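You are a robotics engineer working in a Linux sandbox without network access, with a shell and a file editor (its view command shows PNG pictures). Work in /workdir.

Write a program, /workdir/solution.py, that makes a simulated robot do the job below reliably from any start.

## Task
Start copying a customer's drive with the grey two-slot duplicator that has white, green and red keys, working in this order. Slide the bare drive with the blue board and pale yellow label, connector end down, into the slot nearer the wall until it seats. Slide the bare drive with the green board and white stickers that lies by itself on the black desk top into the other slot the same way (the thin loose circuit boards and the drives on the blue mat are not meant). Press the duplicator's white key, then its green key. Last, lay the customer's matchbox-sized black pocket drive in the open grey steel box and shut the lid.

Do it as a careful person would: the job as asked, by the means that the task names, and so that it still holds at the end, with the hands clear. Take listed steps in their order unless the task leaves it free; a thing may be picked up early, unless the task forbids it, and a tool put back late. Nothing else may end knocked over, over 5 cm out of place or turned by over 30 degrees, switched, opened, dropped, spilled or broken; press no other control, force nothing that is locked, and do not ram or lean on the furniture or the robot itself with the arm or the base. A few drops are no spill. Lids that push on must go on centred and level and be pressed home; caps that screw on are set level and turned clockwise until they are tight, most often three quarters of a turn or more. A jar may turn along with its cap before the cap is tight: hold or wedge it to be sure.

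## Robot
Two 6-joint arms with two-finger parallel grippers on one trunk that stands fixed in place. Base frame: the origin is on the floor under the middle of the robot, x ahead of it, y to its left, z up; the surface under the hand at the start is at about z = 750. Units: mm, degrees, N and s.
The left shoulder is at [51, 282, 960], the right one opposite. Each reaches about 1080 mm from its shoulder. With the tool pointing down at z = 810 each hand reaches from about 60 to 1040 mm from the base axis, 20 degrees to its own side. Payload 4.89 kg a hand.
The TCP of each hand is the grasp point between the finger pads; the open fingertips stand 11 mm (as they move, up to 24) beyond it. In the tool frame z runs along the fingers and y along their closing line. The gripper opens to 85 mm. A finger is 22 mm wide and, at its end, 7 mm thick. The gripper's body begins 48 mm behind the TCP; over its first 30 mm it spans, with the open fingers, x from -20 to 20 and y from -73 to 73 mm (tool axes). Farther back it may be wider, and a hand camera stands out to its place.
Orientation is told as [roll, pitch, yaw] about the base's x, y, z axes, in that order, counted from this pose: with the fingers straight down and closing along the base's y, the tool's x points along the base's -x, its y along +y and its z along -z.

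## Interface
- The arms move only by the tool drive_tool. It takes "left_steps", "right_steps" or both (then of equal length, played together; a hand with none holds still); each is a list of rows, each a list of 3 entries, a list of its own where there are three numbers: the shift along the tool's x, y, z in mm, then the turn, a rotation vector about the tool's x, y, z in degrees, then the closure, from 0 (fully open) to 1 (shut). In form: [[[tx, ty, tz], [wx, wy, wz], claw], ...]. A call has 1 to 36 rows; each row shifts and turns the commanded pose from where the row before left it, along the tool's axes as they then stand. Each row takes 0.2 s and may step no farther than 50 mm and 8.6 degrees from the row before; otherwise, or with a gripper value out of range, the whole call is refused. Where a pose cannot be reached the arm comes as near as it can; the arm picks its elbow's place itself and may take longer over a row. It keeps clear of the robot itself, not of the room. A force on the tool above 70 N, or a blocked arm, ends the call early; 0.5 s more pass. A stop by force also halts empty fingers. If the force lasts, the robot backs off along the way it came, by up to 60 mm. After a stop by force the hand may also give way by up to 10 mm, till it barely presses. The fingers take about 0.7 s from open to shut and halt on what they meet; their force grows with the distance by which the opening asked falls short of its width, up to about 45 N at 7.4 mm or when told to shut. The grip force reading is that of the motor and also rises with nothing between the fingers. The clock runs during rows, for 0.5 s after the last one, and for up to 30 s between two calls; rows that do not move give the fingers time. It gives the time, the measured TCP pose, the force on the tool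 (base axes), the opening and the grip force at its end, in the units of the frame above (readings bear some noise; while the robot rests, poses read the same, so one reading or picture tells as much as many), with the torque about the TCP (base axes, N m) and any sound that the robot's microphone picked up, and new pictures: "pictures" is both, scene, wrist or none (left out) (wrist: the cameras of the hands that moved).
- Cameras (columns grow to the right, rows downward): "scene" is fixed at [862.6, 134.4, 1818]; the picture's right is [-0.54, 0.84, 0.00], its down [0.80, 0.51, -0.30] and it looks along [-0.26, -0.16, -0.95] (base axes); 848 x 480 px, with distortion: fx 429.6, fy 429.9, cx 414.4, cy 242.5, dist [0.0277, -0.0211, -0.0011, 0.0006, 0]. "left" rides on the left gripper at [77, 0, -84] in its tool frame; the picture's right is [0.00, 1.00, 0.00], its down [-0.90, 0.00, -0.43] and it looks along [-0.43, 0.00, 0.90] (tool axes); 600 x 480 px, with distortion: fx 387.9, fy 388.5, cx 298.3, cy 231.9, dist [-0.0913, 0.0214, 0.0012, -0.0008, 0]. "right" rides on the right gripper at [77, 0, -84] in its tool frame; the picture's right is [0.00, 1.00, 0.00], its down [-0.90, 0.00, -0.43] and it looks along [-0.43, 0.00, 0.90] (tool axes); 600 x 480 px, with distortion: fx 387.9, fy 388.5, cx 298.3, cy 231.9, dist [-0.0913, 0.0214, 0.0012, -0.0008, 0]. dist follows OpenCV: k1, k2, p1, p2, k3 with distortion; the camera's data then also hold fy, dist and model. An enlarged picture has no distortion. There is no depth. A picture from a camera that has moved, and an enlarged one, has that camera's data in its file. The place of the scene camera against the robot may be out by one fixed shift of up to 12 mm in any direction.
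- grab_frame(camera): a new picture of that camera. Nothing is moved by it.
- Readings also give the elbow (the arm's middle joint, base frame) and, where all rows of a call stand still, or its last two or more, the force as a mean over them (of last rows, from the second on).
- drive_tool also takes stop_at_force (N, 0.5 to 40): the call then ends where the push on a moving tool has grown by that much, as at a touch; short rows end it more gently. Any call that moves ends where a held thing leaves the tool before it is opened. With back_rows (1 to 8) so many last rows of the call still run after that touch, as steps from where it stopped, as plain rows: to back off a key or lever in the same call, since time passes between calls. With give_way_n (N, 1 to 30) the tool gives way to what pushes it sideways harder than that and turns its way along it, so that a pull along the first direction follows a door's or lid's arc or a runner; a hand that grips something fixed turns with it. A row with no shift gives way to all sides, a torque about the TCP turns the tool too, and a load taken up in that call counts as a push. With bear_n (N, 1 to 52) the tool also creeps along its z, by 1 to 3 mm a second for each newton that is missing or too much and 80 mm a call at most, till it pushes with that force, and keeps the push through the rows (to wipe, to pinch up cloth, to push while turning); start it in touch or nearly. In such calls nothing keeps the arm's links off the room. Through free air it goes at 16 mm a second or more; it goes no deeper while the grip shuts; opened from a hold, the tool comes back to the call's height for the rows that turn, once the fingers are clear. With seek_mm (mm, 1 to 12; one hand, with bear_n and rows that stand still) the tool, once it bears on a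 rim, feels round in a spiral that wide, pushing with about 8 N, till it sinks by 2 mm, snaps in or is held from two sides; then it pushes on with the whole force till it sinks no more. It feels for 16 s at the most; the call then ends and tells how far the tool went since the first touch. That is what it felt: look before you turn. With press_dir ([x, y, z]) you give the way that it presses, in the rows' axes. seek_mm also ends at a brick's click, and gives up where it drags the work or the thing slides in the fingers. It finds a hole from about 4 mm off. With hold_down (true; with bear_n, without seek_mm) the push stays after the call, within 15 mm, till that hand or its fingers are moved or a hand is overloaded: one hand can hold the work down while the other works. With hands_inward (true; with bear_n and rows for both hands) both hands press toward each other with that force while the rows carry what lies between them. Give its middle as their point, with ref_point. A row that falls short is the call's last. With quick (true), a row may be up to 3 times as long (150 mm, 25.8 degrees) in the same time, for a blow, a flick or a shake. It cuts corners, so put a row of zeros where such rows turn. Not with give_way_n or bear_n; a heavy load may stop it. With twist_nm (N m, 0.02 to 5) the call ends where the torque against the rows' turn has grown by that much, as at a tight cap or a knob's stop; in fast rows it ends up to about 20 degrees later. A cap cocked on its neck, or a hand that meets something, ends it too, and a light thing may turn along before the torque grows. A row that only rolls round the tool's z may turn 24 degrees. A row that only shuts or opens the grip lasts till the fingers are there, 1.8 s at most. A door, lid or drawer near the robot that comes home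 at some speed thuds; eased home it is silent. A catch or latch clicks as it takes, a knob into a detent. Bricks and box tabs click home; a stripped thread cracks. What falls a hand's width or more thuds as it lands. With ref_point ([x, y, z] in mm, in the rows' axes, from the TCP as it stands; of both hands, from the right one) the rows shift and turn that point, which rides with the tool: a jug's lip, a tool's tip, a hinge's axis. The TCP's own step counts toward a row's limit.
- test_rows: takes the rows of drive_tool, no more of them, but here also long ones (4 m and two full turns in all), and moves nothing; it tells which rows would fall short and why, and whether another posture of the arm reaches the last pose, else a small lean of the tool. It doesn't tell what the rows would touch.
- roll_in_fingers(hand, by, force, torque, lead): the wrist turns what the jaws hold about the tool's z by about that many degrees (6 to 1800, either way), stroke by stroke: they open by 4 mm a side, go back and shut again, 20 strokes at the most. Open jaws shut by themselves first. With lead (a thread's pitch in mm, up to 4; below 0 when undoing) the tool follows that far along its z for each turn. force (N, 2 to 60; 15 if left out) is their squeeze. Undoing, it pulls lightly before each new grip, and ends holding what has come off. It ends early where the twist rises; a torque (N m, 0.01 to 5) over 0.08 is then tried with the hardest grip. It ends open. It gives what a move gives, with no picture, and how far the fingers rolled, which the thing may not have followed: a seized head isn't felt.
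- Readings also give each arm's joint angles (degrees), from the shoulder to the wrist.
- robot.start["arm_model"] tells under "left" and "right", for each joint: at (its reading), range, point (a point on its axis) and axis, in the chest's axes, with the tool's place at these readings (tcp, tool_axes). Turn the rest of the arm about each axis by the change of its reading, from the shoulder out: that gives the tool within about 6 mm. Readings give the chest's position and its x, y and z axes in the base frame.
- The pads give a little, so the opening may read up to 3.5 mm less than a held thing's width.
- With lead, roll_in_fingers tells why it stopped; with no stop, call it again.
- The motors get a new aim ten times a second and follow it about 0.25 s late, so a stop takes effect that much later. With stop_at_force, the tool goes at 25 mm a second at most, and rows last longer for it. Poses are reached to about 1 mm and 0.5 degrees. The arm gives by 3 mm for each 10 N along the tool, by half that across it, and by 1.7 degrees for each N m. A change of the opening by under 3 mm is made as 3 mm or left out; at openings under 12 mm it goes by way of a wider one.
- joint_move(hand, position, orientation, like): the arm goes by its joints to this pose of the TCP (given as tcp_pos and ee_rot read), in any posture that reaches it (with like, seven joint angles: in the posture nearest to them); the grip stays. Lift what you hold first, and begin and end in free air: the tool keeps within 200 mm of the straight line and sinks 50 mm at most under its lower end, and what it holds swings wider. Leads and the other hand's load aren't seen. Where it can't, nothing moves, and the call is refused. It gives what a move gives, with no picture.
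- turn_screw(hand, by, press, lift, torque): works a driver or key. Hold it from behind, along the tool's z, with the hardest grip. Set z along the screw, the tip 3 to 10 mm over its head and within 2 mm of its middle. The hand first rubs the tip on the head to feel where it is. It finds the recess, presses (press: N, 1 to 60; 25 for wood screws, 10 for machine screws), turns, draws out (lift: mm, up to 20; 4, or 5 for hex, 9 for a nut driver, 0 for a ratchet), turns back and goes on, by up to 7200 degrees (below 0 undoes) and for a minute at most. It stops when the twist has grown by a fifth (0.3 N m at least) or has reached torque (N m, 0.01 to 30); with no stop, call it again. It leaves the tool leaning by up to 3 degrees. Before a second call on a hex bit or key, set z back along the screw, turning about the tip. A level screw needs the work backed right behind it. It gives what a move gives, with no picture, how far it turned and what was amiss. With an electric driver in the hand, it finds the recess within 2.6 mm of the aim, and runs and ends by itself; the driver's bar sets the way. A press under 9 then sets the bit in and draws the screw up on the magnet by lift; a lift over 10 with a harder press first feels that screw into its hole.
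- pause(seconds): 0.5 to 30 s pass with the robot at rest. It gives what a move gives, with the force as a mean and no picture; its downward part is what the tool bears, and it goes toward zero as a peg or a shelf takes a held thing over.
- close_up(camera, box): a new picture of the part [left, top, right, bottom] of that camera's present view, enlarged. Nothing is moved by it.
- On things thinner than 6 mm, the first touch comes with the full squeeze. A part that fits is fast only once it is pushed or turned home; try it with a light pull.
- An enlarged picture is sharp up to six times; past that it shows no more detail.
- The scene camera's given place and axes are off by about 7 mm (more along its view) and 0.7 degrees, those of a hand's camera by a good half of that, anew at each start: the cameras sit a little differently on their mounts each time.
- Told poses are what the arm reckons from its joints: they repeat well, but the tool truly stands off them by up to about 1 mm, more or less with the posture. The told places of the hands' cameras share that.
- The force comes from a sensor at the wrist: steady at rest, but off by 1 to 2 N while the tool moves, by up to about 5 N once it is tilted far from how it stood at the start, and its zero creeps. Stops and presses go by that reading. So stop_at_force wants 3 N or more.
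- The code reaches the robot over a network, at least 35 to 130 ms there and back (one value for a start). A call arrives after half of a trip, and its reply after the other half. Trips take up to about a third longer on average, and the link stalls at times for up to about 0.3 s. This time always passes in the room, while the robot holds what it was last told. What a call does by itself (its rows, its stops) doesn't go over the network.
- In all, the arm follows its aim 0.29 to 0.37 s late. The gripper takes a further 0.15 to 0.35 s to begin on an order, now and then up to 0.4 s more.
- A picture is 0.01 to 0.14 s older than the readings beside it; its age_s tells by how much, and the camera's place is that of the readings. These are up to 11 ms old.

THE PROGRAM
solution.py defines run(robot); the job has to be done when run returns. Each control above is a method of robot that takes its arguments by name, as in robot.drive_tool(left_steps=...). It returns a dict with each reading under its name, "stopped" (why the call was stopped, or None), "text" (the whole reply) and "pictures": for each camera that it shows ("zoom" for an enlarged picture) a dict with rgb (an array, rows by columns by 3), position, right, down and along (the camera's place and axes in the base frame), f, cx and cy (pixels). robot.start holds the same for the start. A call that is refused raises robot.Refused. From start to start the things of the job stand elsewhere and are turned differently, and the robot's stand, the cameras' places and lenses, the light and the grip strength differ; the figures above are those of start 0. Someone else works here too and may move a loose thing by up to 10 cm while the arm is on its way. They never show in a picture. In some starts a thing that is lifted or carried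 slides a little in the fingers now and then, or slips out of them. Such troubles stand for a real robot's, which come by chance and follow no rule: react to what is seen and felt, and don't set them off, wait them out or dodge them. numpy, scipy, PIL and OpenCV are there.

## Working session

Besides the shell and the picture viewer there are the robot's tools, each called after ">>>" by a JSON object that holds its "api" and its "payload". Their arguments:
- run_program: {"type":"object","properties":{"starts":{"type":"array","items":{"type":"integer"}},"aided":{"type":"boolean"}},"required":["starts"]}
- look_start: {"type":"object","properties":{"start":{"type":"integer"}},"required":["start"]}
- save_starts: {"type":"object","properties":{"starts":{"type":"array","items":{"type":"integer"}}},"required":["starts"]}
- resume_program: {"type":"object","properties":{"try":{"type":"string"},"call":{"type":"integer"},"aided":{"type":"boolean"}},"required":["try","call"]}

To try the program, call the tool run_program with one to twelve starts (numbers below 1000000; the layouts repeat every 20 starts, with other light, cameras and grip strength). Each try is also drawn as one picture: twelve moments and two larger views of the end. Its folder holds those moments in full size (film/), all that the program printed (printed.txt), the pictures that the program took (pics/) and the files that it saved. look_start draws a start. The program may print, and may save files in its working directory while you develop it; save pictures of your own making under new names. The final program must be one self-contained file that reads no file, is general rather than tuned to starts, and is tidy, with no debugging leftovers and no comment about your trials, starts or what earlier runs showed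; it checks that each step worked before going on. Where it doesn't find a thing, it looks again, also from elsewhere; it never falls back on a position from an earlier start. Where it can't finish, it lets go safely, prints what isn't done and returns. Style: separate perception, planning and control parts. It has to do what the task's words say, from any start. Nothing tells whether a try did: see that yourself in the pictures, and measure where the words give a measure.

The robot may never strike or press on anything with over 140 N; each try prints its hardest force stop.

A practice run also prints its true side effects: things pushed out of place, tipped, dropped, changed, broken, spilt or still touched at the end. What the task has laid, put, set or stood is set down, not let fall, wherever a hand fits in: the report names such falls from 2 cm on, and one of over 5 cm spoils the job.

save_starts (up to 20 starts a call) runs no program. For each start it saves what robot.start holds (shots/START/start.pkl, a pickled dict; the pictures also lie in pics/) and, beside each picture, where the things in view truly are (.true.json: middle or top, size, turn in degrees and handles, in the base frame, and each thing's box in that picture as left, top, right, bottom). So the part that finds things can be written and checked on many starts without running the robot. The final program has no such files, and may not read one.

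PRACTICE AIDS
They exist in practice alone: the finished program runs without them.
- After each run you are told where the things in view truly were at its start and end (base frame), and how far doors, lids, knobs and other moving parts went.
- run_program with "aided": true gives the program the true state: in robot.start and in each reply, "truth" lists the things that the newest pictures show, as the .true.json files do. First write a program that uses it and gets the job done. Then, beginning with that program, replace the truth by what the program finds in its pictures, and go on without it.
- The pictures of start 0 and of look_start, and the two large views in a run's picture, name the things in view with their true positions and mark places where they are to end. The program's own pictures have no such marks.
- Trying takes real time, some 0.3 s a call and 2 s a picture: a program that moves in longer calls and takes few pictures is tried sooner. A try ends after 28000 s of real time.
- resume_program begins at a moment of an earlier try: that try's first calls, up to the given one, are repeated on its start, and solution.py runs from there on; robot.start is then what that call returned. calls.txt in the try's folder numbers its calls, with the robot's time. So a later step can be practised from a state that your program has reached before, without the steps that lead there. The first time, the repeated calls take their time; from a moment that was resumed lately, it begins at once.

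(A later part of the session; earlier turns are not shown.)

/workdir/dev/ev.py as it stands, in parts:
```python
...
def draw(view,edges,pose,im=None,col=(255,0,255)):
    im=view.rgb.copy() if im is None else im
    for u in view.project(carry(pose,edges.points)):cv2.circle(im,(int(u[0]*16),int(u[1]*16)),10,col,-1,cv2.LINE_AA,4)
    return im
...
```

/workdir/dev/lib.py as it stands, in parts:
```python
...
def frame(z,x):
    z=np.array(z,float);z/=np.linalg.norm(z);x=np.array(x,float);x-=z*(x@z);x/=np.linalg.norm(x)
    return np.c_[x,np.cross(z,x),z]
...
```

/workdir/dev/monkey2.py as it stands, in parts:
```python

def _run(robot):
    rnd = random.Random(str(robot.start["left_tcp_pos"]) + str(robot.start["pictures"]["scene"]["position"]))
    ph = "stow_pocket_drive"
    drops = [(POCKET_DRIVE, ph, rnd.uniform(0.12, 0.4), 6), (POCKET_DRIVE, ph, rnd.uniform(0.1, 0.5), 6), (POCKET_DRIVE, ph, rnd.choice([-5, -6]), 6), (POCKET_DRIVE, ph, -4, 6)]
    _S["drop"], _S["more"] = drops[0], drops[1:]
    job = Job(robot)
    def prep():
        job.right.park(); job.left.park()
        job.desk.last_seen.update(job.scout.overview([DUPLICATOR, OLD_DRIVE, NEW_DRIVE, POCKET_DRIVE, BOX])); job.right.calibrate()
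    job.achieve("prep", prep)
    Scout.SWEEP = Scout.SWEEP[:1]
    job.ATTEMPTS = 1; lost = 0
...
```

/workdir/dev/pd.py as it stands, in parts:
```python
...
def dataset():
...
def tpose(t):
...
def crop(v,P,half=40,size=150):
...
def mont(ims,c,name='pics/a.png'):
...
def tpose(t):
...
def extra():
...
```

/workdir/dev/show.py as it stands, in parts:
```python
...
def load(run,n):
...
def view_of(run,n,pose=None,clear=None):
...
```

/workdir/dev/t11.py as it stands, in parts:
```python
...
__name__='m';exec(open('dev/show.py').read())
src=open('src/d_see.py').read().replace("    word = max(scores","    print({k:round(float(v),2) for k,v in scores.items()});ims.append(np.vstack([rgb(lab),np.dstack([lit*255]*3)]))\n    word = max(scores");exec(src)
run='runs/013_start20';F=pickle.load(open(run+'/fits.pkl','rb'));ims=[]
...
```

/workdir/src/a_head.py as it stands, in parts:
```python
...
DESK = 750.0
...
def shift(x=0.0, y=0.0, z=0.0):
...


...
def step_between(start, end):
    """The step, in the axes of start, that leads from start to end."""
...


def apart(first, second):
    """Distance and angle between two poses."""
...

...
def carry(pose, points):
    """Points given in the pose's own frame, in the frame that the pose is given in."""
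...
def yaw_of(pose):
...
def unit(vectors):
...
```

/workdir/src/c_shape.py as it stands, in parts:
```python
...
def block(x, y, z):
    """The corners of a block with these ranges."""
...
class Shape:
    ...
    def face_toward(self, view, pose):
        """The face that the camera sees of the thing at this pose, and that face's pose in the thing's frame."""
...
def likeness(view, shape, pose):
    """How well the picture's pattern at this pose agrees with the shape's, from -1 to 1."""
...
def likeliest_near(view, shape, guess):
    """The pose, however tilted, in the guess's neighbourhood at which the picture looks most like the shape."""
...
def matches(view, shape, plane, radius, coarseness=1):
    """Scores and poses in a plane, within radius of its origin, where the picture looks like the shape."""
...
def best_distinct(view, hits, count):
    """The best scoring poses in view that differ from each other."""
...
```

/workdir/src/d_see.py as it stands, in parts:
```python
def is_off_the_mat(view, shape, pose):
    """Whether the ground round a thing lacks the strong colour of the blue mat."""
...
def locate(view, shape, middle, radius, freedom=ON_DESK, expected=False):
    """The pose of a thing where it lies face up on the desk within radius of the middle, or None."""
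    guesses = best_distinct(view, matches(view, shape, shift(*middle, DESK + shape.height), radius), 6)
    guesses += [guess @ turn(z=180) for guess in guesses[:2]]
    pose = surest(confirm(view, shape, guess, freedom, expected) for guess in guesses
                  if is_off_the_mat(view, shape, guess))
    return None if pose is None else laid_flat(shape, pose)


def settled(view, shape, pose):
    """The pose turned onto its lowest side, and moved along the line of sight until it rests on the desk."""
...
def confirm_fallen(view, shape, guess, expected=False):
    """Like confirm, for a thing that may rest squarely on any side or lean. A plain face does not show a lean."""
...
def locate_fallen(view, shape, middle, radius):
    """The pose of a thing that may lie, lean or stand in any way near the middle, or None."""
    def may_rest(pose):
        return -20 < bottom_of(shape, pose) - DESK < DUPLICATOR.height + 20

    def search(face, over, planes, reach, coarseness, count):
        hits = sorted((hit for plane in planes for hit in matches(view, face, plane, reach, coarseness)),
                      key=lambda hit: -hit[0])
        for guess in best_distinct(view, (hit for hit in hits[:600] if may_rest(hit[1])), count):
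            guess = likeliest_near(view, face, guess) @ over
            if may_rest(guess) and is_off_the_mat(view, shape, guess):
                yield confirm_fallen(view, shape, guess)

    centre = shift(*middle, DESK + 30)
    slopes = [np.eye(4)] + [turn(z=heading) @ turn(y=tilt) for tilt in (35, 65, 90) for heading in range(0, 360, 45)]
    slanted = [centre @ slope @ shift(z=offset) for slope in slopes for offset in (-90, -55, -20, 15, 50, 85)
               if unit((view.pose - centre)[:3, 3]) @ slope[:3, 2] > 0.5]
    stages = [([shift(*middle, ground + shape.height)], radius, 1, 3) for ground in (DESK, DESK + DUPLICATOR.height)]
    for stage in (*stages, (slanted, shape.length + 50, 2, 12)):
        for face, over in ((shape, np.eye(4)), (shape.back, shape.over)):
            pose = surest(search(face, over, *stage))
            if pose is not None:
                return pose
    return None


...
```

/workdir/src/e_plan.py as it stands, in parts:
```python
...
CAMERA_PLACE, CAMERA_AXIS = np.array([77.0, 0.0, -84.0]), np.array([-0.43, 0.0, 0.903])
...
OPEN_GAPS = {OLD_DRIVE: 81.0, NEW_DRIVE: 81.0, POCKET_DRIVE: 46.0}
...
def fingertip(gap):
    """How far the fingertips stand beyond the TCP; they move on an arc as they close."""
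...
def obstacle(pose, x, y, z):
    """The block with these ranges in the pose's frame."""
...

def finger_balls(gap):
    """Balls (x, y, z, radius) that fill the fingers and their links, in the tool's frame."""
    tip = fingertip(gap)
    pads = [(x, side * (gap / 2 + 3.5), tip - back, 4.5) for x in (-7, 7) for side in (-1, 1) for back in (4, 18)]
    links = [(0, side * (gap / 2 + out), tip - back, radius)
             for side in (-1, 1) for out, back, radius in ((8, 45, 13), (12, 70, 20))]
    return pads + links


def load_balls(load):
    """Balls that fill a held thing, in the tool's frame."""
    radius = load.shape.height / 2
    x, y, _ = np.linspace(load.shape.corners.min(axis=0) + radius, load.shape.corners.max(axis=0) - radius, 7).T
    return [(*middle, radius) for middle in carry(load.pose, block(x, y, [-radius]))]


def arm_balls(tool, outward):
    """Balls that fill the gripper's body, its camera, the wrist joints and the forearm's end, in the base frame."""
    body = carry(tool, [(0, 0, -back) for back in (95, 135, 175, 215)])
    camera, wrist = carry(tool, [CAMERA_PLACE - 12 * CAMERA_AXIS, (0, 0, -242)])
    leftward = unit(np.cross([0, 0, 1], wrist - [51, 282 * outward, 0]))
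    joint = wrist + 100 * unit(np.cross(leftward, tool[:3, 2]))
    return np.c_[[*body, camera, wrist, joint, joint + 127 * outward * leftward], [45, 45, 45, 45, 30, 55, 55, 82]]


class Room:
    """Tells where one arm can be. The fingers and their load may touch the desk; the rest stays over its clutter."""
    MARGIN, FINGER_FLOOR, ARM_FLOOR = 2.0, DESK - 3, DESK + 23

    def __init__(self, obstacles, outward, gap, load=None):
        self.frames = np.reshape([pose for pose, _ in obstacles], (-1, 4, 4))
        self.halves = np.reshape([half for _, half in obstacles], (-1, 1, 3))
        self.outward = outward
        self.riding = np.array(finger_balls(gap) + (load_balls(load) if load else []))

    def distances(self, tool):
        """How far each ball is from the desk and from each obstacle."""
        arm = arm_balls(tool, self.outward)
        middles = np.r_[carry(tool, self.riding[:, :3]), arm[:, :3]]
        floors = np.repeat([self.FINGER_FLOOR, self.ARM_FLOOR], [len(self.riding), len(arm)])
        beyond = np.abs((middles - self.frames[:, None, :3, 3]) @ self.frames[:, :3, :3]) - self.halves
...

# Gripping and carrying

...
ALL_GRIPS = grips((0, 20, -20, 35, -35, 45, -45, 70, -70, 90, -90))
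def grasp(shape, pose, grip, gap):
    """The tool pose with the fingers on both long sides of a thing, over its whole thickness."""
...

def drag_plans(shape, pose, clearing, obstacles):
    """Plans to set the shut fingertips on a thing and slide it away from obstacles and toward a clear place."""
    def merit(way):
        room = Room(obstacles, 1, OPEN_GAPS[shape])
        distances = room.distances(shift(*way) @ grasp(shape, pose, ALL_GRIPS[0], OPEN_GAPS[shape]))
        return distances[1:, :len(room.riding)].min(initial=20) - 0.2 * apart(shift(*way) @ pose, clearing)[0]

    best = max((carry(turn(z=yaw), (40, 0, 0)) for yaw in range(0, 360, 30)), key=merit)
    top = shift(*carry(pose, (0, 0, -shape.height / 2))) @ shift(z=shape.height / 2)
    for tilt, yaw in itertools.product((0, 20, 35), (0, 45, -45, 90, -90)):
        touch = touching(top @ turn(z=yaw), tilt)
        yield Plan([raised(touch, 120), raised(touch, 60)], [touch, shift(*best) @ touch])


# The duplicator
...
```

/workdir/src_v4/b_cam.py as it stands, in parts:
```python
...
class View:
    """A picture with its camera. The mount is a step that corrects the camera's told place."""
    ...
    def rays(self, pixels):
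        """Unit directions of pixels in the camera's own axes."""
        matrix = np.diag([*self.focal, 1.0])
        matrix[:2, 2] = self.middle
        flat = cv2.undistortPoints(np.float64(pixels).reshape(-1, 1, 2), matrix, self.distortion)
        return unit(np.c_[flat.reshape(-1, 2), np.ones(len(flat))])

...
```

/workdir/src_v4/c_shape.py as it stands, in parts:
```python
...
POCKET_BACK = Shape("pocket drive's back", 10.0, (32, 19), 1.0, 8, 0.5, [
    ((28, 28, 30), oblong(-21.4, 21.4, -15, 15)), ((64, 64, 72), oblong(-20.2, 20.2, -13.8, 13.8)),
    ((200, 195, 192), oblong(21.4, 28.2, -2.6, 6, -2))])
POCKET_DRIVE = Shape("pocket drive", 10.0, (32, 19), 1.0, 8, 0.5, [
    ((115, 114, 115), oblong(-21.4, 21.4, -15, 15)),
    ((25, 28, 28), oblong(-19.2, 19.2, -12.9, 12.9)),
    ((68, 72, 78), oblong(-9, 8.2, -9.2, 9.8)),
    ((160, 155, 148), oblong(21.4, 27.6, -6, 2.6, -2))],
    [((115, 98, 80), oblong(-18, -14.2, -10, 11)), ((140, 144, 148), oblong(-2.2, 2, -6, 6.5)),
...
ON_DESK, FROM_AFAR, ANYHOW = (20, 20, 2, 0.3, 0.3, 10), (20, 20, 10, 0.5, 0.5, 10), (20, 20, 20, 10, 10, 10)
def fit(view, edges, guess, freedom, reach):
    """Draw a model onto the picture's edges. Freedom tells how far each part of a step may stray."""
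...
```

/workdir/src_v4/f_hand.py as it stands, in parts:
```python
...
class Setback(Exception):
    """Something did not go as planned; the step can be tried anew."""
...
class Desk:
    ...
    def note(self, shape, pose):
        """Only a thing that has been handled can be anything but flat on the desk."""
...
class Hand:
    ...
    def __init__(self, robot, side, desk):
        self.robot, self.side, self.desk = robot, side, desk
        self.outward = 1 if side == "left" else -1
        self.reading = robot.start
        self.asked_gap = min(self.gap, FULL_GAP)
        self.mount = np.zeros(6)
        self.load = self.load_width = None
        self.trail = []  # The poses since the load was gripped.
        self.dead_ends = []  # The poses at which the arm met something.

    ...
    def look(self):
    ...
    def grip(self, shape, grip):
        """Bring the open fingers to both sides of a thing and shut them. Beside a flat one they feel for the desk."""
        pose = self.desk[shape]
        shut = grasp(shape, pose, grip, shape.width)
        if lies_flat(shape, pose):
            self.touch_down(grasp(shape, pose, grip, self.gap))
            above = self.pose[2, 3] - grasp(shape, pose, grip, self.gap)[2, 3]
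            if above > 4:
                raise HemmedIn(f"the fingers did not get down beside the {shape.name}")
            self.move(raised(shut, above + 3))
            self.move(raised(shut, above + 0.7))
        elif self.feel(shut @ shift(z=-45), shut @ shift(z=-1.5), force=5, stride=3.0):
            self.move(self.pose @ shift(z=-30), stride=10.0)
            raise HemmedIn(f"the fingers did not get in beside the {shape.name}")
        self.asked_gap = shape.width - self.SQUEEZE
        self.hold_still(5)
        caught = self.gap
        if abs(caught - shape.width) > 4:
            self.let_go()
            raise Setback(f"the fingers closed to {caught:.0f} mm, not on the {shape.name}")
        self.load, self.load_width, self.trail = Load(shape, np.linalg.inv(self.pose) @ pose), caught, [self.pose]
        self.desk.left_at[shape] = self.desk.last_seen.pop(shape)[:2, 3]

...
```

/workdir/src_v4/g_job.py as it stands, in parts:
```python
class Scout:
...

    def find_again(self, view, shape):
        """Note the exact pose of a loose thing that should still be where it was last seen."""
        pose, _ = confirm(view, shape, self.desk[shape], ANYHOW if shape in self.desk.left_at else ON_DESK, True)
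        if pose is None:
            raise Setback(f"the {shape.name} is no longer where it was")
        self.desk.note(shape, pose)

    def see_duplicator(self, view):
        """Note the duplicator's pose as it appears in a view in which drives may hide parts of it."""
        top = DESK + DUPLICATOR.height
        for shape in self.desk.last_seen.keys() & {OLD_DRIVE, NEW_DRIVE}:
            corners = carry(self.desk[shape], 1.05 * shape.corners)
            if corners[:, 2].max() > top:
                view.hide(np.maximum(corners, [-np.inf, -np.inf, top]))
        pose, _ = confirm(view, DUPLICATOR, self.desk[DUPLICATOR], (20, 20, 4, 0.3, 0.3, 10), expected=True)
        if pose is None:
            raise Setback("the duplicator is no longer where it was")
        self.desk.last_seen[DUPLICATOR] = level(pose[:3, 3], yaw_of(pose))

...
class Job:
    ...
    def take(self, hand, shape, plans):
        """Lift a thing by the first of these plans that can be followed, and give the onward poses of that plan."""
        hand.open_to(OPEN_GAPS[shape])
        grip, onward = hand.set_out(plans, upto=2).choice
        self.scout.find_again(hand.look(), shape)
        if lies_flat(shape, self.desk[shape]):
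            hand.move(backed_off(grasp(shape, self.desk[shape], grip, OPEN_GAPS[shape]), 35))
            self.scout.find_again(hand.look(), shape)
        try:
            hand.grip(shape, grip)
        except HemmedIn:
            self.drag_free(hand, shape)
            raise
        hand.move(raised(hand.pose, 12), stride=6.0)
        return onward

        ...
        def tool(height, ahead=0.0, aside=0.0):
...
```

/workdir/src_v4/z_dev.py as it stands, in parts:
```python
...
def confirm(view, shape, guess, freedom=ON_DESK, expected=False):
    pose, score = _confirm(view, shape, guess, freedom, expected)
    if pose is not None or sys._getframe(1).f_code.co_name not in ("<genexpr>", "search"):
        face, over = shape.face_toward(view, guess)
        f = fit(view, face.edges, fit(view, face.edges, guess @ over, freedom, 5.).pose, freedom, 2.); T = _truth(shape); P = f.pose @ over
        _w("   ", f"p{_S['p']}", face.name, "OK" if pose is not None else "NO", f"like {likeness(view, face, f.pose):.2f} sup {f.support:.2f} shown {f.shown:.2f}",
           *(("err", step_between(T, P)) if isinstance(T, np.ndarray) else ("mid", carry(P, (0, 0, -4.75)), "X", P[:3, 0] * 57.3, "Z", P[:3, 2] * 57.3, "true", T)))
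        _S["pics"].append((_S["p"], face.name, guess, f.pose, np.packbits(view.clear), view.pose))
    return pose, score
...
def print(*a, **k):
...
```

```bash
cd /workdir; python - <<'EOF'
p='src/e_plan.py';s=open(p).read()
a=s.index("def finger_balls");b=s.index("# Gripping and carrying")
s=s[:a]+'''def finger_balls(gap):
    """Balls (x, y, z, radius) that fill the fingers and their links, in the tool's frame."""
    tip = fingertip(gap)
    pads = [(x, side * (gap / 2 + 3.5), tip - back, 4.5) for x in (-7, 7) for side in (-1, 1) for back in (4, 18)]
    links = [(0, side * (gap / 2 + out), tip - back, radius)
             for side in (-1, 1) for out, back, radius in ((8, 45, 13), (12, 70, 20))]
    return np.array(pads + links)


def thing_balls(shape, pose):
    """Balls that fill a flat thing at this pose."""
    radius = shape.height / 2
    x, y, _ = np.linspace(shape.corners.min(axis=0) + radius, shape.corners.max(axis=0) - radius, 7).T
    return np.array([(*middle, radius) for middle in carry(pose, block(x, y, [-radius]))])


def arm_balls(tool, outward):
    """Balls that fill the gripper's body, its camera, the wrist joints and the forearm's end, in the base frame."""
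    body = carry(tool, [(0, 0, -back) for back in (95, 135, 175, 215)])
    camera, wrist = carry(tool, [CAMERA_PLACE - 12 * CAMERA_AXIS, (0, 0, -242)])
    leftward = unit(np.cross([0, 0, 1], wrist - [51, 282 * outward, 0]))
    joint = wrist + 100 * unit(np.cross(leftward, tool[:3, 2]))
    return np.c_[[*body, camera, wrist, joint, joint + 127 * outward * leftward], [45, 45, 45, 45, 30, 55, 55, 82]]


def moved_balls(pose, balls):
    return np.c_[carry(pose, balls[:, :3]), balls[:, 3]]


def clearances(obstacles, balls):
    """How far each ball is from each obstacle; below zero where they overlap."""
    frames = np.reshape([pose for pose, _ in obstacles], (-1, 4, 4))
    halves = np.reshape([half for _, half in obstacles], (-1, 1, 3))
    beyond = np.abs((balls[:, :3] - frames[:, None, :3, 3]) @ frames[:, :3, :3]) - halves
    return np.linalg.norm(np.maximum(beyond, 0), axis=2) + np.minimum(beyond.max(axis=2), 0) - balls[:, 3]


class Room:
    """Tells where one arm can be. The fingers and their load may touch the desk; the rest stays over its clutter."""
    MARGIN, FINGER_FLOOR, ARM_FLOOR = 2.0, DESK - 3, DESK + 23

    def __init__(self, obstacles, outward, gap, load=None):
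        self.obstacles, self.outward = obstacles, outward
        self.riding = np.r_[finger_balls(gap), thing_balls(*load)] if load else finger_balls(gap)

    def distances(self, tool):
        """How far each ball is from the desk and from each obstacle."""
        arm = arm_balls(tool, self.outward)
        balls = np.r_[moved_balls(tool, self.riding), arm]
        floors = np.repeat([self.FINGER_FLOOR, self.ARM_FLOOR], [len(self.riding), len(arm)])
        return np.vstack([balls[:, 2] - balls[:, 3] - floors, clearances(self.obstacles, balls)])

    def admits(self, tool):
        return self.distances(tool).min() > self.MARGIN

    def lets_pass(self, poses):
        """Whether the arm can follow these poses. What is close at the first one only has to come no closer."""
        least = np.minimum(self.distances(poses[0]) - 0.5, self.MARGIN)
        return all(np.all(self.distances(pose) > least) for pose in poses[:0:-1])


'''+s[b:]
a=s.index("def drag_plans");b=s.index("    best = max((carry")
s=s[:a]+'''def drag_plans(shape, pose, clearing, obstacles):
    """Plans to set the shut fingertips on a thing and slide it away from obstacles and toward a clear place.

    A thing that stands on an edge is rather pulled over.
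    """
    gap = OPEN_GAPS[shape]
    body, fingers = thing_balls(shape, pose), moved_balls(grasp(shape, pose, ALL_GRIPS[0], gap), finger_balls(gap))

    def merit(way):
        overlap = min(clearances(obstacles, body + [*part * way, 0]).min(initial=0) for part in (0.25, 0.5, 0.75, 1))
        elbow_room = clearances(obstacles, fingers + [*way, 0]).min(initial=20)
        return 10 * overlap + elbow_room + 0.4 * abs(way @ pose[:3, 2]) - 0.2 * apart(shift(*way) @ pose, clearing)[0]

'''+s[b:]
open(p,'w').write(s)

p='src/f_hand.py';s=open(p).read()
s=s.replace("            if above > 4:\n","            if above > 7:  # More than a cloth under the thing explains.\n")
open(p,'w').write(s)

p='src/g_job.py';s=open(p).read()
a=s.index("    def find_again");b=s.index("    def see_duplicator")
s=s[:a]+'''    def find_again(self, hand, shape):
        """Note the exact pose of a loose thing that should still be where it was last seen."""
        check = confirm_fallen if shape in self.desk.left_at else confirm
        pose, _ = check(hand.look(), shape, self.desk[shape], expected=True)
        if pose is None:
            hand.dead_ends.append(hand.pose)
            raise Setback(f"the {shape.name} is not to be seen where it was")
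        self.desk.note(shape, pose)

'''+s[b:]
s=s.replace("self.scout.find_again(hand.look(), shape)","self.scout.find_again(hand, shape)")
open(p,'w').write(s)
p='src/f_hand.py';s=open(p).read()
s=s.replace("# The poses at which the arm met something.","# The poses at which the arm met something or the camera lost sight of its aim.")
open(p,'w').write(s)
EOF
./build.sh; cat /tmp/bash_jobs.1000/bf7eed9c0455/stdout; ps aux | grep t30 | head -3
```

```text
1741 solution.py
```

```bash
cat /tmp/bash_jobs.1000/bf7eed9c0455/stdout /tmp/bash_jobs.1000/bf7eed9c0455/stderr
```

```text
149 0.8590604026845637
[[ 30.    4.    1.   11.5  -5.1   0.    3.3   3.5   0. ]
 [ 36.   10.    1.   -1.    0.    0.    0.   32.7   0. ]
 [ 51.  180.    1.   -1.    0.    0.    0.   37.1  -1. ]
 [ 66.  180.    1.   -1.    0.    0.    0.   31.7   0. ]
 [ 75.  176.    1.   -1.    0.    0.    0.   30.5  -1. ]
 [130.    3.    1.    6.2  -5.1   0.    1.5   2.3  -1. ]
 [154.    0.    1.   -1.    0.    0.    0.   32.3  -1. ]
 [160.   10.    1.    6.4  -6.8   8.6   0.3   3.2  -1. ]
 [164.    0.    1.    7.3  -3.5   0.   -0.2   2.9  -1. ]
 [198.    0.    1.   -1.    0.    0.    0.   26.8   0. ]
 [212.    0.    1.   14.1 -11.1   7.   -2.7   2.5  -1. ]
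 [226.    0.    1.    6.4  -3.9   0.    0.1   3.4  -1. ]
 [304.    8.    1.   13.2  -2.8  70.5  -2.9  21.7  -1. ]
 [310.    8.    1.   -1.    0.    0.    0.   27.5  -1. ]
 [341.  180.    1.   -1.    0.    0.    0.   34.9  -1. ]
 [342.  180.    1.   -1.    0.    0.    0.   28.7   0. ]
 [346.  180.    1.   -1.    0.    0.    0.   28.5  -1. ]
 [351.  180.    1.   -1.    0.    0.    0.   31.7  -1. ]
 [361.  180.    1.   -1.    0.    0.    0.   34.1  -1. ]
 [363.  180.    1.   -1.    0.    0.    0.   30.6  -1. ]
 [370.  180.    1.   -1.    0.    0.    0.   27.2  -1. ]]
hidden
[[ 98.  180.    0.8  -1.    0.    0.    0.   25.8  -1. ]
 [268.    0.    0.6   1.4  -0.1   0.   -0.2   2.8  -1. ]
 [272.    0.    0.1  -1.    0.    0.    0.   30.7  -1. ]
 [274.    0.    0.3   2.2   0.    0.   -0.6   3.1  -1. ]
 [278.    0.    0.9   1.7  -0.2   0.    0.2   2.9  -1. ]
 [354.  180.    0.4  -1.    0.    0.    0.   30.8   0. ]
 [360.  180.    0.4  -1.    0.    0.    0.   32.1   0. ]
 [364.  180.    0.8  -1.    0.    0.    0.   35.   -1. ]
 [365.  180.    0.8   3.2  -0.5 179.9  -0.    5.5  -1. ]
 [368.  180.    0.8  -1.    0.    0.    0.   31.5  -1. ]
 [369.  180.    0.8  -1.    0.    0.    0.   28.3  -1. ]
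 [371.  180.    0.8  -1.    0.    0.    0.   26.9  -1. ]
 [372.  180.    0.8   3.2  -0.5 179.9  -0.    3.5   0. ]]
neg [ 60. 264.] 45 time [ 3.3 30.6 37.1]

real	24m10.451s
user	43m25.616s
sys	1m31.186s
```

```bash
cd /workdir; cat > dev/t33.py <<'EOF'
exec(open('dev/pd.py').read())
D=dataset()+extra();ims=[];np.set_printoptions(precision=2)
for i in (51,66,75,341,342,346,351,361,363,370,364,368,36,154,198,310):
    d=D[i];v=view_of(d['run'],d['p'],d['pose'],d['clear']);T=tpose(d['T']);mid=T[:2,3]+[20,-15]
    s=POCKET_BACK if d['T']['tilt']>90 else POCKET_DRIVE
    gs=best_distinct(v,matches(v,s,shift(*mid,760),190),6);k=[j for j,g in enumerate(gs) if apart(g,T)[0]<12]
    if not k:print(i,'no guess');continue
    g=gs[k[0]];g2=settled(v,s,likeliest_near(v,s,g));o=[]
    for gg in(g,g2):
        for r in(5,3):
            f=fit(v,s.edges,fit(v,s.edges,gg,ON_DESK,r).pose,ON_DESK,2.);o.append(f"{likeness(v,s,f.pose):.2f}/{f.support:.2f}/{f.shown:.1f}/{apart(f.pose,T)[0]:.0f}")
    print(i,k,f"{likeness(v,s,g):.2f} {likeness(v,s,g2):.2f}",*o)
    v.rgb=draw(v,s.edges,f.pose);ims.append(crop(v,T[:3,3],size=200))
mont(ims,8)
EOF
python dev/t33.py
```

```text
51 no guess
66 [0, 1] 0.57 0.57 0.57/0.60/1.0/2 0.57/0.60/1.0/2 0.57/0.60/1.0/2 0.57/0.62/1.0/2
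75 [0, 3] 0.59 0.58 0.58/0.49/1.0/7 0.58/0.49/1.0/7 0.58/0.49/1.0/7 0.58/0.49/1.0/7
341 [0, 2] 0.66 0.62 0.70/0.61/1.0/2 0.70/0.60/1.0/2 0.53/0.53/1.0/1 0.53/0.53/1.0/1
342 [0, 1] 0.59 0.54 0.59/0.50/1.0/2 0.59/0.50/1.0/2 0.59/0.52/1.0/2 0.59/0.50/1.0/2
346 [0, 1] 0.58 0.52 0.57/0.54/1.0/2 0.57/0.54/1.0/2 0.57/0.54/1.0/2 0.57/0.54/1.0/2
351 [0] 0.66 0.64 0.62/0.50/1.0/2 0.62/0.50/1.0/2 0.54/0.45/1.0/1 0.54/0.45/1.0/1
361 [0, 3] 0.70 0.63 0.71/0.57/1.0/2 0.71/0.57/1.0/2 0.58/0.71/1.0/1 0.57/0.67/1.0/1
363 [0, 3] 0.65 0.61 0.64/0.76/1.0/2 0.64/0.76/1.0/2 0.51/0.55/1.0/2 0.51/0.54/1.0/2
370 [0, 2] 0.69 0.59 0.63/0.78/1.0/2 0.63/0.78/1.0/2 0.52/0.61/1.0/1 0.52/0.62/1.0/1
364 [0] 0.72 0.70 0.69/0.69/0.7/1 0.69/0.69/0.7/1 0.69/0.66/0.7/1 0.69/0.66/0.7/1
368 [0] 0.70 0.69 0.68/0.62/0.7/1 0.68/0.62/0.7/1 0.68/0.62/0.7/1 0.68/0.62/0.7/1
36 [0] 0.58 0.44 0.05/0.39/1.0/6 0.57/0.41/1.0/6 0.43/0.37/1.0/8 0.47/0.37/1.0/7
154 [0] 0.77 0.74 0.76/0.62/1.0/2 0.76/0.62/1.0/2 0.76/0.62/1.0/2 0.76/0.62/1.0/2
198 [0] 0.75 0.75 0.72/0.53/1.0/2 0.72/0.51/1.0/2 0.72/0.52/1.0/2 0.72/0.52/1.0/2
310 [0] 0.64 0.64 0.61/0.74/1.0/3 0.61/0.74/1.0/3 0.61/0.73/1.0/3 0.61/0.73/1.0/3
```

View /workdir/pics/a.png

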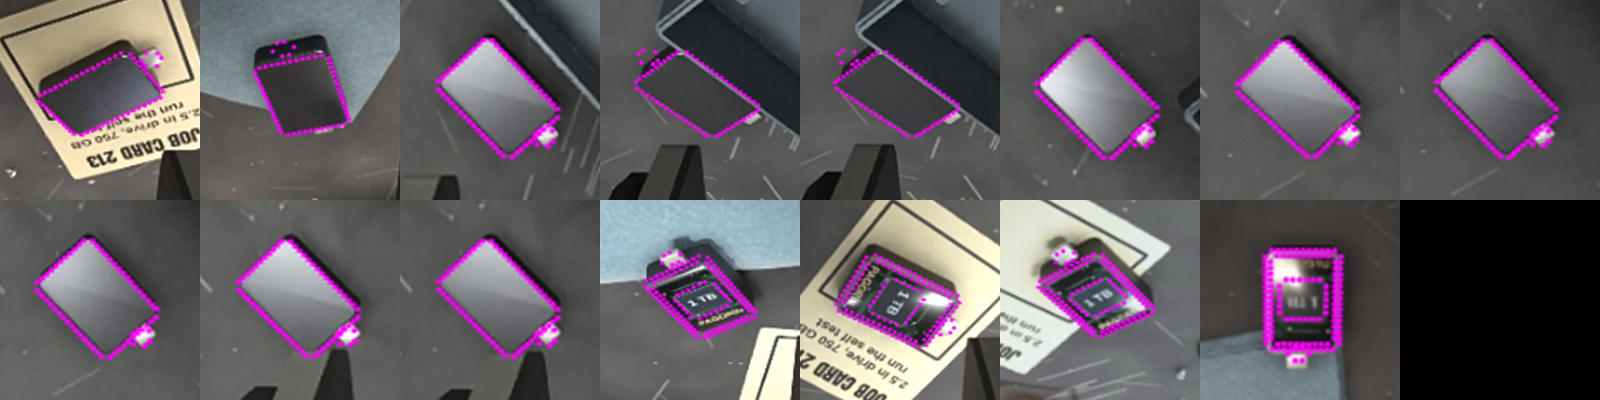

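```bash
cd /workdir; python - <<'EOF'
p='src/d_see.py';s=open(p).read()
s=s.replace('''        for guess in best_distinct(view, (hit for hit in hits[:600] if may_rest(hit[1])), count):
            guess = likeliest_near(view, face, guess) @ over
            if may_rest(guess) and is_off_the_mat(view, shape, guess):
                yield confirm_fallen(view, shape, guess)
''','''        for hit in best_distinct(view, (hit for hit in hits[:600] if may_rest(hit[1])), count):
            yield from (confirm_fallen(view, shape, guess @ over) for guess in (hit, likeliest_near(view, face, hit))
                        if may_rest(guess) and is_off_the_mat(view, shape, guess))
''')
open(p,'w').write(s)
EOF
cat > dev/t34.py <<'EOF'
exec(open('dev/pd.py').read())
cv2.setNumThreads(1)
from multiprocessing import Pool
run='runs/027_start116'
print(open(run+'/log.txt').read().count('\n'))
F=pickle.load(open(run+'/fits.pkl','rb'))
vp=[f[5] for f in F if f[0]==53][0];mount=step_between(view_of(run,53).told,vp);print(mount)
def job(n):
    v=View(load(run,n),mount);tool=v.told@np.linalg.inv(shift(77,0,-84)@np.array([[0,-.903,-.43,0],[1,0,0,0],[0,-.43,.903,0],[0,0,0,1]]))
    P=locate_fallen(v,POCKET_DRIVE,np.array([385,-70]),190)
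    if P is not None:
        face,over=POCKET_DRIVE.face_toward(v,P);v.rgb=draw(v,face.edges,P@over)
    return crop(v,(378,-79,765),60,250),None if P is None else (carry(P,(0,0,-5)),P[:3,0]*57,P[:3,2]*57)
with Pool(2) as p:O=p.map(job,range(53,61))
for o in O:print(o[1])
mont([o[0] for o in O],4)
EOF
time python dev/t34.py
```

```text
316
[ 0.9  2.1 -1.5 -0.  -0.2 -0. ]
None
None
None
None
None
None
None
None
real	2m3.279s
user	3m41.406s
sys	0m8.239s
```

View /workdir/pics/a.png

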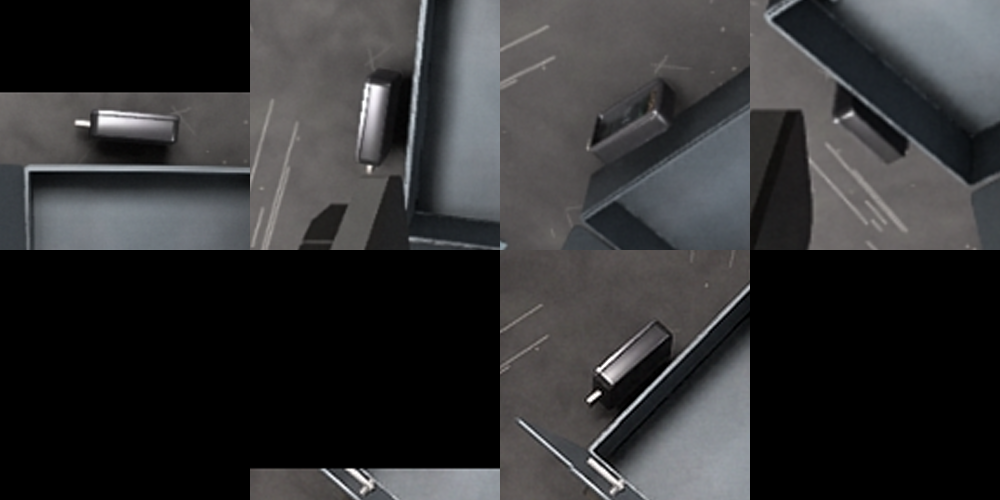

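```bash
cd /workdir; cat > dev/t35.py <<'EOF'
exec(open('dev/pd.py').read())
cv2.setNumThreads(1)
from multiprocessing import Pool
runs=[r for r in sorted(glob.glob('runs/0[0-2][0-9]_*')) if r>='runs/017' or r.startswith('runs/009')]
def job(run):
    try:p=load(run,1)
    except Exception:return None
    if abs(p['position'][2]-1818)>300:return None
    v=View(p);P=locate(v,POCKET_DRIVE,(950,0),270,FROM_AFAR)
    if P is None:return run,None
    f=fit(v,POCKET_DRIVE.edges,P,FROM_AFAR,2.)
    return run,P[:2,3].round(),round(yaw_of(P)),round(likeness(v,POCKET_DRIVE,f.pose),2),round(f.support,2)
with Pool(2) as p:
    for o in p.map(job,runs):
        if o:print(*o)
EOF
time python dev/t35.py
```

```text
runs/009_start40 None
runs/009_start44 [ 849. -152.] -1 0.66 0.84
runs/009_start45 None
runs/009_start46 None
runs/009_start47 None
runs/009_start49 [ 851. -163.] 0 0.74 0.8
runs/017_start109 [ 840. -147.] 0 0.72 0.8
runs/017_start111 [ 864. -182.] -1 0.78 0.74
runs/017_start113 [ 852. -116.] 0 0.62 0.77
runs/018_start106 [ 851. -154.] 0 0.73 0.82
runs/018_start112 [ 849. -151.] 1 0.72 0.85
runs/026_start204 [ 851. -144.] 0 0.68 0.85
runs/026_start207 [ 850. -144.] 0 0.8 0.81
runs/027_start112 [ 849. -151.] 1 0.72 0.85
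runs/028_start216 [ 871. -126.] 0 0.67 0.83
runs/028_start217 [ 853. -183.] 0 0.88 0.83
runs/028_start218 [851. -84.] 0 0.7 0.79
runs/028_start219 [848. -43.] 0 0.67 0.83
runs/029_start222 [ 844. -122.] 0 0.62 0.81
runs/029_start224 [ 852. -144.] 1 0.64 0.81
real	0m49.036s
user	1m30.402s
sys	0m2.515s
```

```bash
cd /workdir; for r in runs/009_start40 runs/009_start44 runs/027_start101 runs/027_start112; do ls $r/pics | head -6 | tr '\n' ' '; echo; done; python - <<'EOF'
import json,glob
for r in ('009_start40','009_start44','027_start101'):
    for f in sorted(glob.glob(f'/workdir/runs/{r}/pics/*.json'))[:5]:
        d=json.load(open(f));print(f[-30:],d.get('position'),d.get('f'),d.get('cx'))
EOF
```

```text
000_left.json 000_left.png 000_right.json 000_right.png 000_scene.json 000_scene.png 
000_left.json 000_left.png 000_right.json 000_right.png 000_scene.json 000_scene.png 
000_left.json 000_left.png 000_right.json 000_right.png 000_scene.json 000_scene.png 
000_left.json 000_left.png 000_right.json 000_right.png 000_scene.json 000_scene.png 
009_start40/pics/000_left.json [502.1, 251.6, 1200.1] 387.9 298.3
09_start40/pics/000_right.json [486.6, -305.6, 1186.0] 387.9 298.3
09_start40/pics/000_scene.json [936.0, 92.1, 1768.3] 393.9 414.4
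009_start40/pics/003_zoom.json [936.0, 92.1, 1768.3] 1094.8 433.5
009_start40/pics/004_zoom.json [936.0, 92.1, 1768.3] 995.8 450.2
009_start44/pics/000_left.json [440.3, 216.0, 1194.9] 387.9 298.3
09_start44/pics/000_right.json [441.8, -213.7, 1246.3] 387.9 298.3
09_start44/pics/000_scene.json [796.0, 281.3, 1853.2] 541.6 414.4
009_start44/pics/003_zoom.json [796.0, 281.3, 1853.2] 1157.0 314.2
009_start44/pics/004_zoom.json [796.0, 281.3, 1853.2] 1080.4 502.3
27_start101/pics/000_left.json [543.1, 232.4, 1185.2] 387.9 298.3
7_start101/pics/000_right.json [492.0, -214.9, 1194.9] 387.9 298.3
7_start101/pics/000_scene.json [898.6, 160.7, 2186.0] 542.1 414.4
27_start101/pics/005_zoom.json [898.6, 160.7, 2186.0] 1380.6 585.0
27_start101/pics/006_zoom.json [898.6, 160.7, 2186.0] 1398.8 440.4
```

```bash
cd /workdir; cat > dev/t35.py <<'EOF'
exec(open('dev/pd.py').read())
cv2.setNumThreads(1)
from multiprocessing import Pool
g={};exec(''.join(open(f).read() for f in sorted(glob.glob('src_v4/[a-d]_*.py'))),g)
runs={r.split('start')[1]:r for r in sorted(glob.glob('runs/0[0-2][0-9]_*')) if glob.glob(r+'/pics/00[2-6]_zoom.png') and r>'runs/009' and not 'runs/010'<r<'runs/017'}
def job(run):
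    p=load(run,1)
    if p['position'][2]<1400:return None
    v=View(p);P=locate(v,POCKET_DRIVE,(950,0),270,FROM_AFAR);Q=g['locate'](v,g['POCKET_DRIVE'],(950,0),270,FROM_AFAR);o=[]
    for s,X in((POCKET_DRIVE,P),(g['POCKET_DRIVE'],Q)):
        Y=P if P is not None else Q
        if Y is None:o.append(None);continue
        f=fit(v,s.edges,fit(v,s.edges,Y,FROM_AFAR,5.).pose,FROM_AFAR,2.);o.append(('OK' if X is not None else 'no',round(likeness(v,s,f.pose),2),round(float(f.support),2)))
    im=crop(v,Y[:3,3] if Y is not None else (854,-140,760),40 if Y is not None else 90,120);cv2.putText(im,run[-3:]+(' OK' if P is not None else ' no'),(2,12),0,.4,(255,255,0),1)
    return run,o,im
with Pool(2) as p:O=[o for o in p.map(job,runs.values()) if o]
for o in O:print(*o[:2])
mont([o[2] for o in O],11)
EOF
time python dev/t35.py
```

```text
runs/009_start40 [None, None]
runs/009_start41 [None, None]
runs/009_start42 [None, None]
runs/009_start43 [None, None]
runs/009_start44 [('OK', 0.66, 0.84), ('OK', 0.51, 0.88)]
runs/009_start45 [None, None]
runs/009_start46 [None, None]
runs/009_start47 [None, None]
runs/009_start48 [None, None]
runs/009_start49 [('OK', 0.74, 0.8), ('OK', 0.65, 0.84)]
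runs/027_start101 [('OK', 0.59, 0.85), ('no', 0.44, 0.84)]
runs/024_start103 [('OK', 0.8, 0.81), ('OK', 0.66, 0.84)]
runs/027_start104 [('OK', 0.63, 0.8), ('no', 0.5, 0.85)]
runs/017_start107 [('OK', 0.83, 0.82), ('OK', 0.67, 0.85)]
runs/017_start109 [('OK', 0.73, 0.8), ('OK', 0.6, 0.83)]
runs/017_start111 [('OK', 0.78, 0.74), ('OK', 0.63, 0.85)]
runs/017_start113 [('OK', 0.62, 0.77), ('OK', 0.52, 0.84)]
runs/017_start119 [('OK', 0.62, 0.84), ('OK', 0.52, 0.87)]
runs/018_start102 [('OK', 0.63, 0.84), ('no', 0.48, 0.84)]
runs/027_start105 [('OK', 0.72, 0.71), ('OK', 0.59, 0.81)]
runs/018_start106 [('OK', 0.74, 0.83), ('OK', 0.61, 0.86)]
runs/019_start108 [('OK', 0.63, 0.84), ('no', 0.45, 0.86)]
runs/025_start110 [('OK', 0.67, 0.83), ('OK', 0.53, 0.84)]
runs/027_start112 [('OK', 0.72, 0.85), ('OK', 0.59, 0.89)]
runs/025_start121 [('OK', 0.75, 0.83), ('OK', 0.6, 0.86)]
runs/018_start124 [None, None]
runs/026_start200 [('OK', 0.71, 0.83), ('OK', 0.56, 0.83)]
runs/026_start201 [('OK', 0.78, 0.76), ('OK', 0.63, 0.77)]
runs/026_start202 [('OK', 0.68, 0.84), ('OK', 0.53, 0.88)]
runs/026_start203 [('OK', 0.66, 0.75), ('OK', 0.54, 0.83)]
runs/026_start204 [('OK', 0.68, 0.85), ('OK', 0.52, 0.88)]
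runs/026_start205 [('OK', 0.66, 0.74), ('OK', 0.52, 0.83)]
runs/026_start206 [('OK', 0.78, 0.74), ('OK', 0.62, 0.78)]
runs/026_start207 [('OK', 0.8, 0.81), ('OK', 0.66, 0.87)]
runs/027_start114 [('OK', 0.61, 0.75), ('no', 0.45, 0.81)]
runs/027_start115 [('OK', 0.64, 0.84), ('OK', 0.51, 0.85)]
runs/027_start116 [('OK', 0.6, 0.82), ('no', 0.46, 0.84)]
runs/027_start117 [None, None]
runs/027_start118 [None, None]
runs/028_start216 [('OK', 0.68, 0.84), ('OK', 0.53, 0.85)]
runs/028_start217 [('OK', 0.87, 0.84), ('OK', 0.73, 0.94)]
runs/028_start218 [('OK', 0.7, 0.79), ('OK', 0.57, 0.83)]
runs/028_start219 [('OK', 0.67, 0.83), ('OK', 0.56, 0.84)]
runs/028_start220 [('OK', 0.73, 0.81), ('OK', 0.63, 0.84)]
runs/028_start221 [('OK', 0.83, 0.81), ('OK', 0.7, 0.85)]
runs/029_start222 [('OK', 0.62, 0.89), ('OK', 0.5, 0.88)]
runs/029_start223 [('OK', 0.59, 0.83), ('no', 0.43, 0.84)]
runs/029_start224 [('OK', 0.64, 0.81), ('OK', 0.53, 0.84)]
runs/029_start225 [None, None]
runs/029_start226 [('OK', 0.75, 0.74), ('OK', 0.58, 0.82)]
runs/029_start228 [('OK', 0.62, 0.69), ('no', 0.43, 0.8)]
real	5m5.596s
user	8m53.799s
sys	0m12.358s
```

View /workdir/pics/a.png

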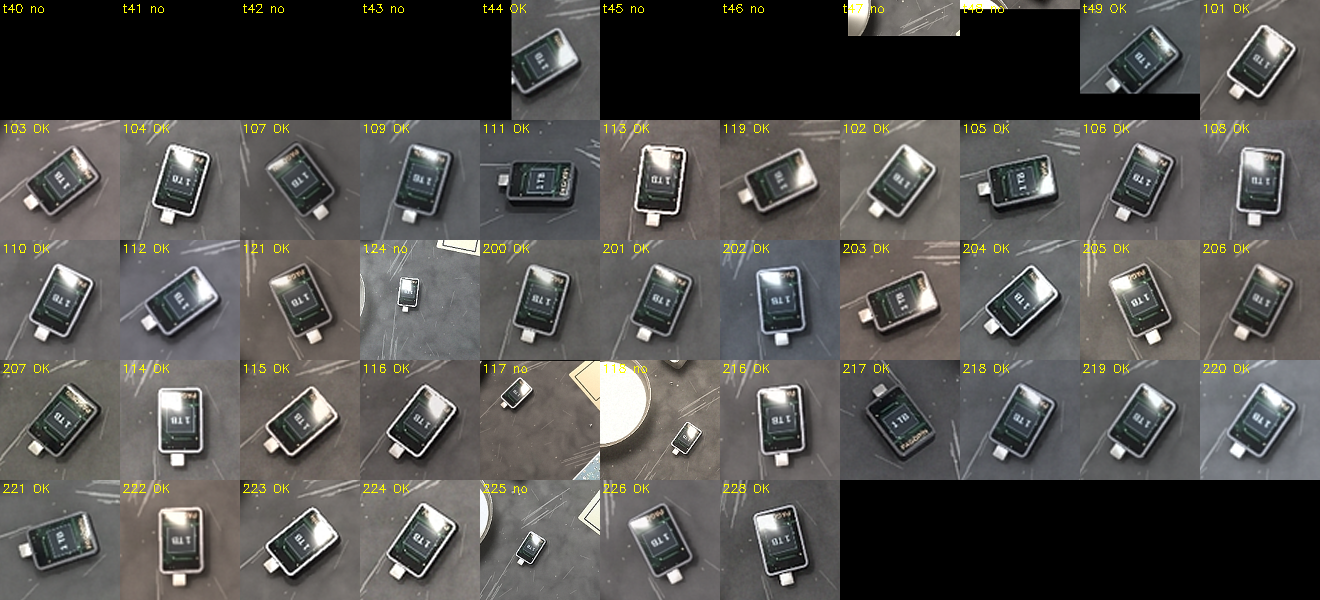

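```bash
cd /workdir; cat > dev/t36.py <<'EOF'
exec(open('dev/pd.py').read())
cv2.setNumThreads(1)
from multiprocessing import Pool
def job(a):
    run=glob.glob('runs/'+a)[0];s=POCKET_DRIVE;out=[]
    for n,tile in((1,(950,0)),(2,(700,0)),(3,(420,-40))):
        v=View(load(run,n));o=[]
        for g in best_distinct(v,matches(v,s,shift(*tile,760),270),6):
            f=fit(v,s.edges,fit(v,s.edges,g,FROM_AFAR,5.).pose,FROM_AFAR,2.);o.append((round(likeness(v,s,f.pose),2),round(float(f.support),2),round(f.shown,1),*f.pose[:2,3].round().tolist()))
        out.append(sorted(o)[::-1][:2])
    return a,out
with Pool(2) as p:
    for o in p.map(job,['018_start124','027_start117','027_start118','029_start225','027_start101','028_start217']):print(str(o).replace('np.float64',''))
EOF
time python dev/t36.py
```

```text
('018_start124', [[(0.53, 0.18, (1.0), 979.0, 220.0), (0.52, 0.5, (1.0), 877.0, 38.0)], [(0.57, 0.11, (1.0), 908.0, 35.0), (0.54, 0.18, (1.0), 795.0, 158.0)], [(0.52, 0.07, (0.9), 161.0, -104.0), (0.5, 0.1, (1.0), 188.0, 33.0)]])
('027_start117', [[(0.57, 0.13, (1.0), 1011.0, -190.0), (0.54, 0.21, (1.0), 901.0, 140.0)], [(0.53, 0.35, (1.0), 849.0, -3.0), (0.53, 0.14, (1.0), 804.0, 120.0)], [(0.49, 0.05, (1.0), 223.0, 2.0), (0.46, 0.08, (1.0), 224.0, -193.0)]])
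('027_start118', [[(0.56, 0.25, (0.7), 1174.0, 56.0), (0.55, 0.2, (1.0), 900.0, 246.0)], [(0.56, 0.25, (0.5), 918.0, 103.0), (0.53, 0.35, (1.0), 851.0, 101.0)], [(0.52, 0.11, (1.0), 204.0, -18.0), (0.51, 0.15, (1.0), 229.0, -154.0)]])
('029_start225', [[(0.54, 0.24, (0.7), 1192.0, 0.0), (0.5, 0.18, (0.9), 1181.0, 7.0)], [(0.58, 0.8, (1.0), 871.0, -147.0), (0.55, 0.21, (0.7), 935.0, 47.0)], [(0.51, 0.1, (1.0), 182.0, -72.0), (0.49, 0.07, (1.0), 238.0, -89.0)]])
('027_start101', [[(0.6, 0.16, (0.8), 1174.0, 28.0), (0.59, 0.85, (1.0), 854.0, -120.0)], [(0.59, 0.84, (1.0), 854.0, -120.0), (0.53, 0.19, (1.0), 808.0, 82.0)], [(0.51, 0.13, (1.0), 163.0, -38.0), (0.5, 0.09, (1.0), 165.0, -87.0)]])
('028_start217', [[(0.87, 0.84, (1.0), 853.0, -183.0), (0.6, 0.14, (1.0), 919.0, 12.0)], [(0.88, 0.86, (0.9), 854.0, -183.0), (0.59, 0.13, (1.0), 919.0, 12.0)], [(0.52, 0.1, (1.0), 221.0, -118.0), (0.49, 0.12, (1.0), 220.0, -129.0)]])
real	0m46.925s
user	1m26.897s
sys	0m2.477s
```

```bash
cd /workdir; sed -i 's/shift(\*middle, DESK + shape.height), radius), 6)/shift(*middle, DESK + shape.height), radius), 20)/; s/radius, 1, 3) for ground/radius, 1, 6) for ground/' src/d_see.py; grep -n "radius), 20)\|radius, 1, 6" src/d_see.py; sed -i 's/,270),6):/,270),20):/; s/sorted(o)\[::-1\]\[:2\]/sorted(o,key=lambda o:-o[0]*o[1])[:2]/' dev/t36.py; time python dev/t36.py
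```

```text
46:    guesses = best_distinct(view, matches(view, shape, shift(*middle, DESK + shape.height), radius), 20)
89:    stages = [([shift(*middle, ground + shape.height)], radius, 1, 6) for ground in (DESK, DESK + DUPLICATOR.height)]
('018_start124', [[(0.52, 0.5, (1.0), 877.0, 38.0), (0.53, 0.22, (1.0), 792.0, 175.0)], [(0.55, 0.83, (1.0), 843.0, -160.0), (0.49, 0.29, (1.0), 879.0, 37.0)], [(0.5, 0.14, (1.0), 197.0, -83.0), (0.5, 0.14, (1.0), 625.0, -85.0)]])
('027_start117', [[(0.49, 0.4, (1.0), 885.0, 1.0), (0.5, 0.31, (1.0), 848.0, -4.0)], [(0.5, 0.4, (1.0), 885.0, 1.0), (0.52, 0.38, (1.0), 852.0, -26.0)], [(0.48, 0.12, (1.0), 203.0, 9.0), (0.43, 0.1, (1.0), 160.0, -43.0)]])
('027_start118', [[(0.51, 0.38, (1.0), 850.0, 100.0), (0.56, 0.25, (0.7), 1174.0, 56.0)], [(0.48, 0.49, (1.0), 856.0, 79.0), (0.53, 0.35, (1.0), 851.0, 101.0)], [(0.49, 0.18, (1.0), 229.0, -227.0), (0.51, 0.15, (1.0), 229.0, -154.0)]])
('029_start225', [[(0.5, 0.38, (1.0), 903.0, 52.0), (0.54, 0.24, (0.7), 1192.0, 0.0)], [(0.58, 0.8, (1.0), 871.0, -147.0), (0.51, 0.45, (1.0), 904.0, 53.0)], [(0.44, 0.13, (1.0), 632.0, -206.0), (0.46, 0.12, (1.0), 222.0, -73.0)]])
('027_start101', [[(0.59, 0.85, (1.0), 854.0, -120.0), (0.5, 0.44, (1.0), 886.0, 79.0)], [(0.59, 0.84, (1.0), 854.0, -120.0), (0.49, 0.46, (1.0), 851.0, 51.0)], [(0.51, 0.13, (1.0), 163.0, -38.0), (0.51, 0.11, (0.9), 230.0, -215.0)]])
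('028_start217', [[(0.87, 0.84, (1.0), 853.0, -183.0), (0.52, 0.44, (1.0), 887.0, 17.0)], [(0.88, 0.86, (0.9), 854.0, -183.0), (0.52, 0.48, (1.0), 888.0, 17.0)], [(0.49, 0.22, (1.0), 519.0, -123.0), (0.49, 0.19, (1.0), 640.0, -106.0)]])
real	0m49.670s
user	1m27.788s
sys	0m2.441s
```

```bash
cd /workdir; sed -i 's/not in ("<genexpr>", "search")/not in ("<genexpr>", "search", "confirm_fallen") or expected and sys._getframe(1).f_code.co_name == "confirm_fallen"/' src/z_dev.py; ./build.sh; cat dev/monkey2.py >> solution.py
```

```text
1740 solution.py
```

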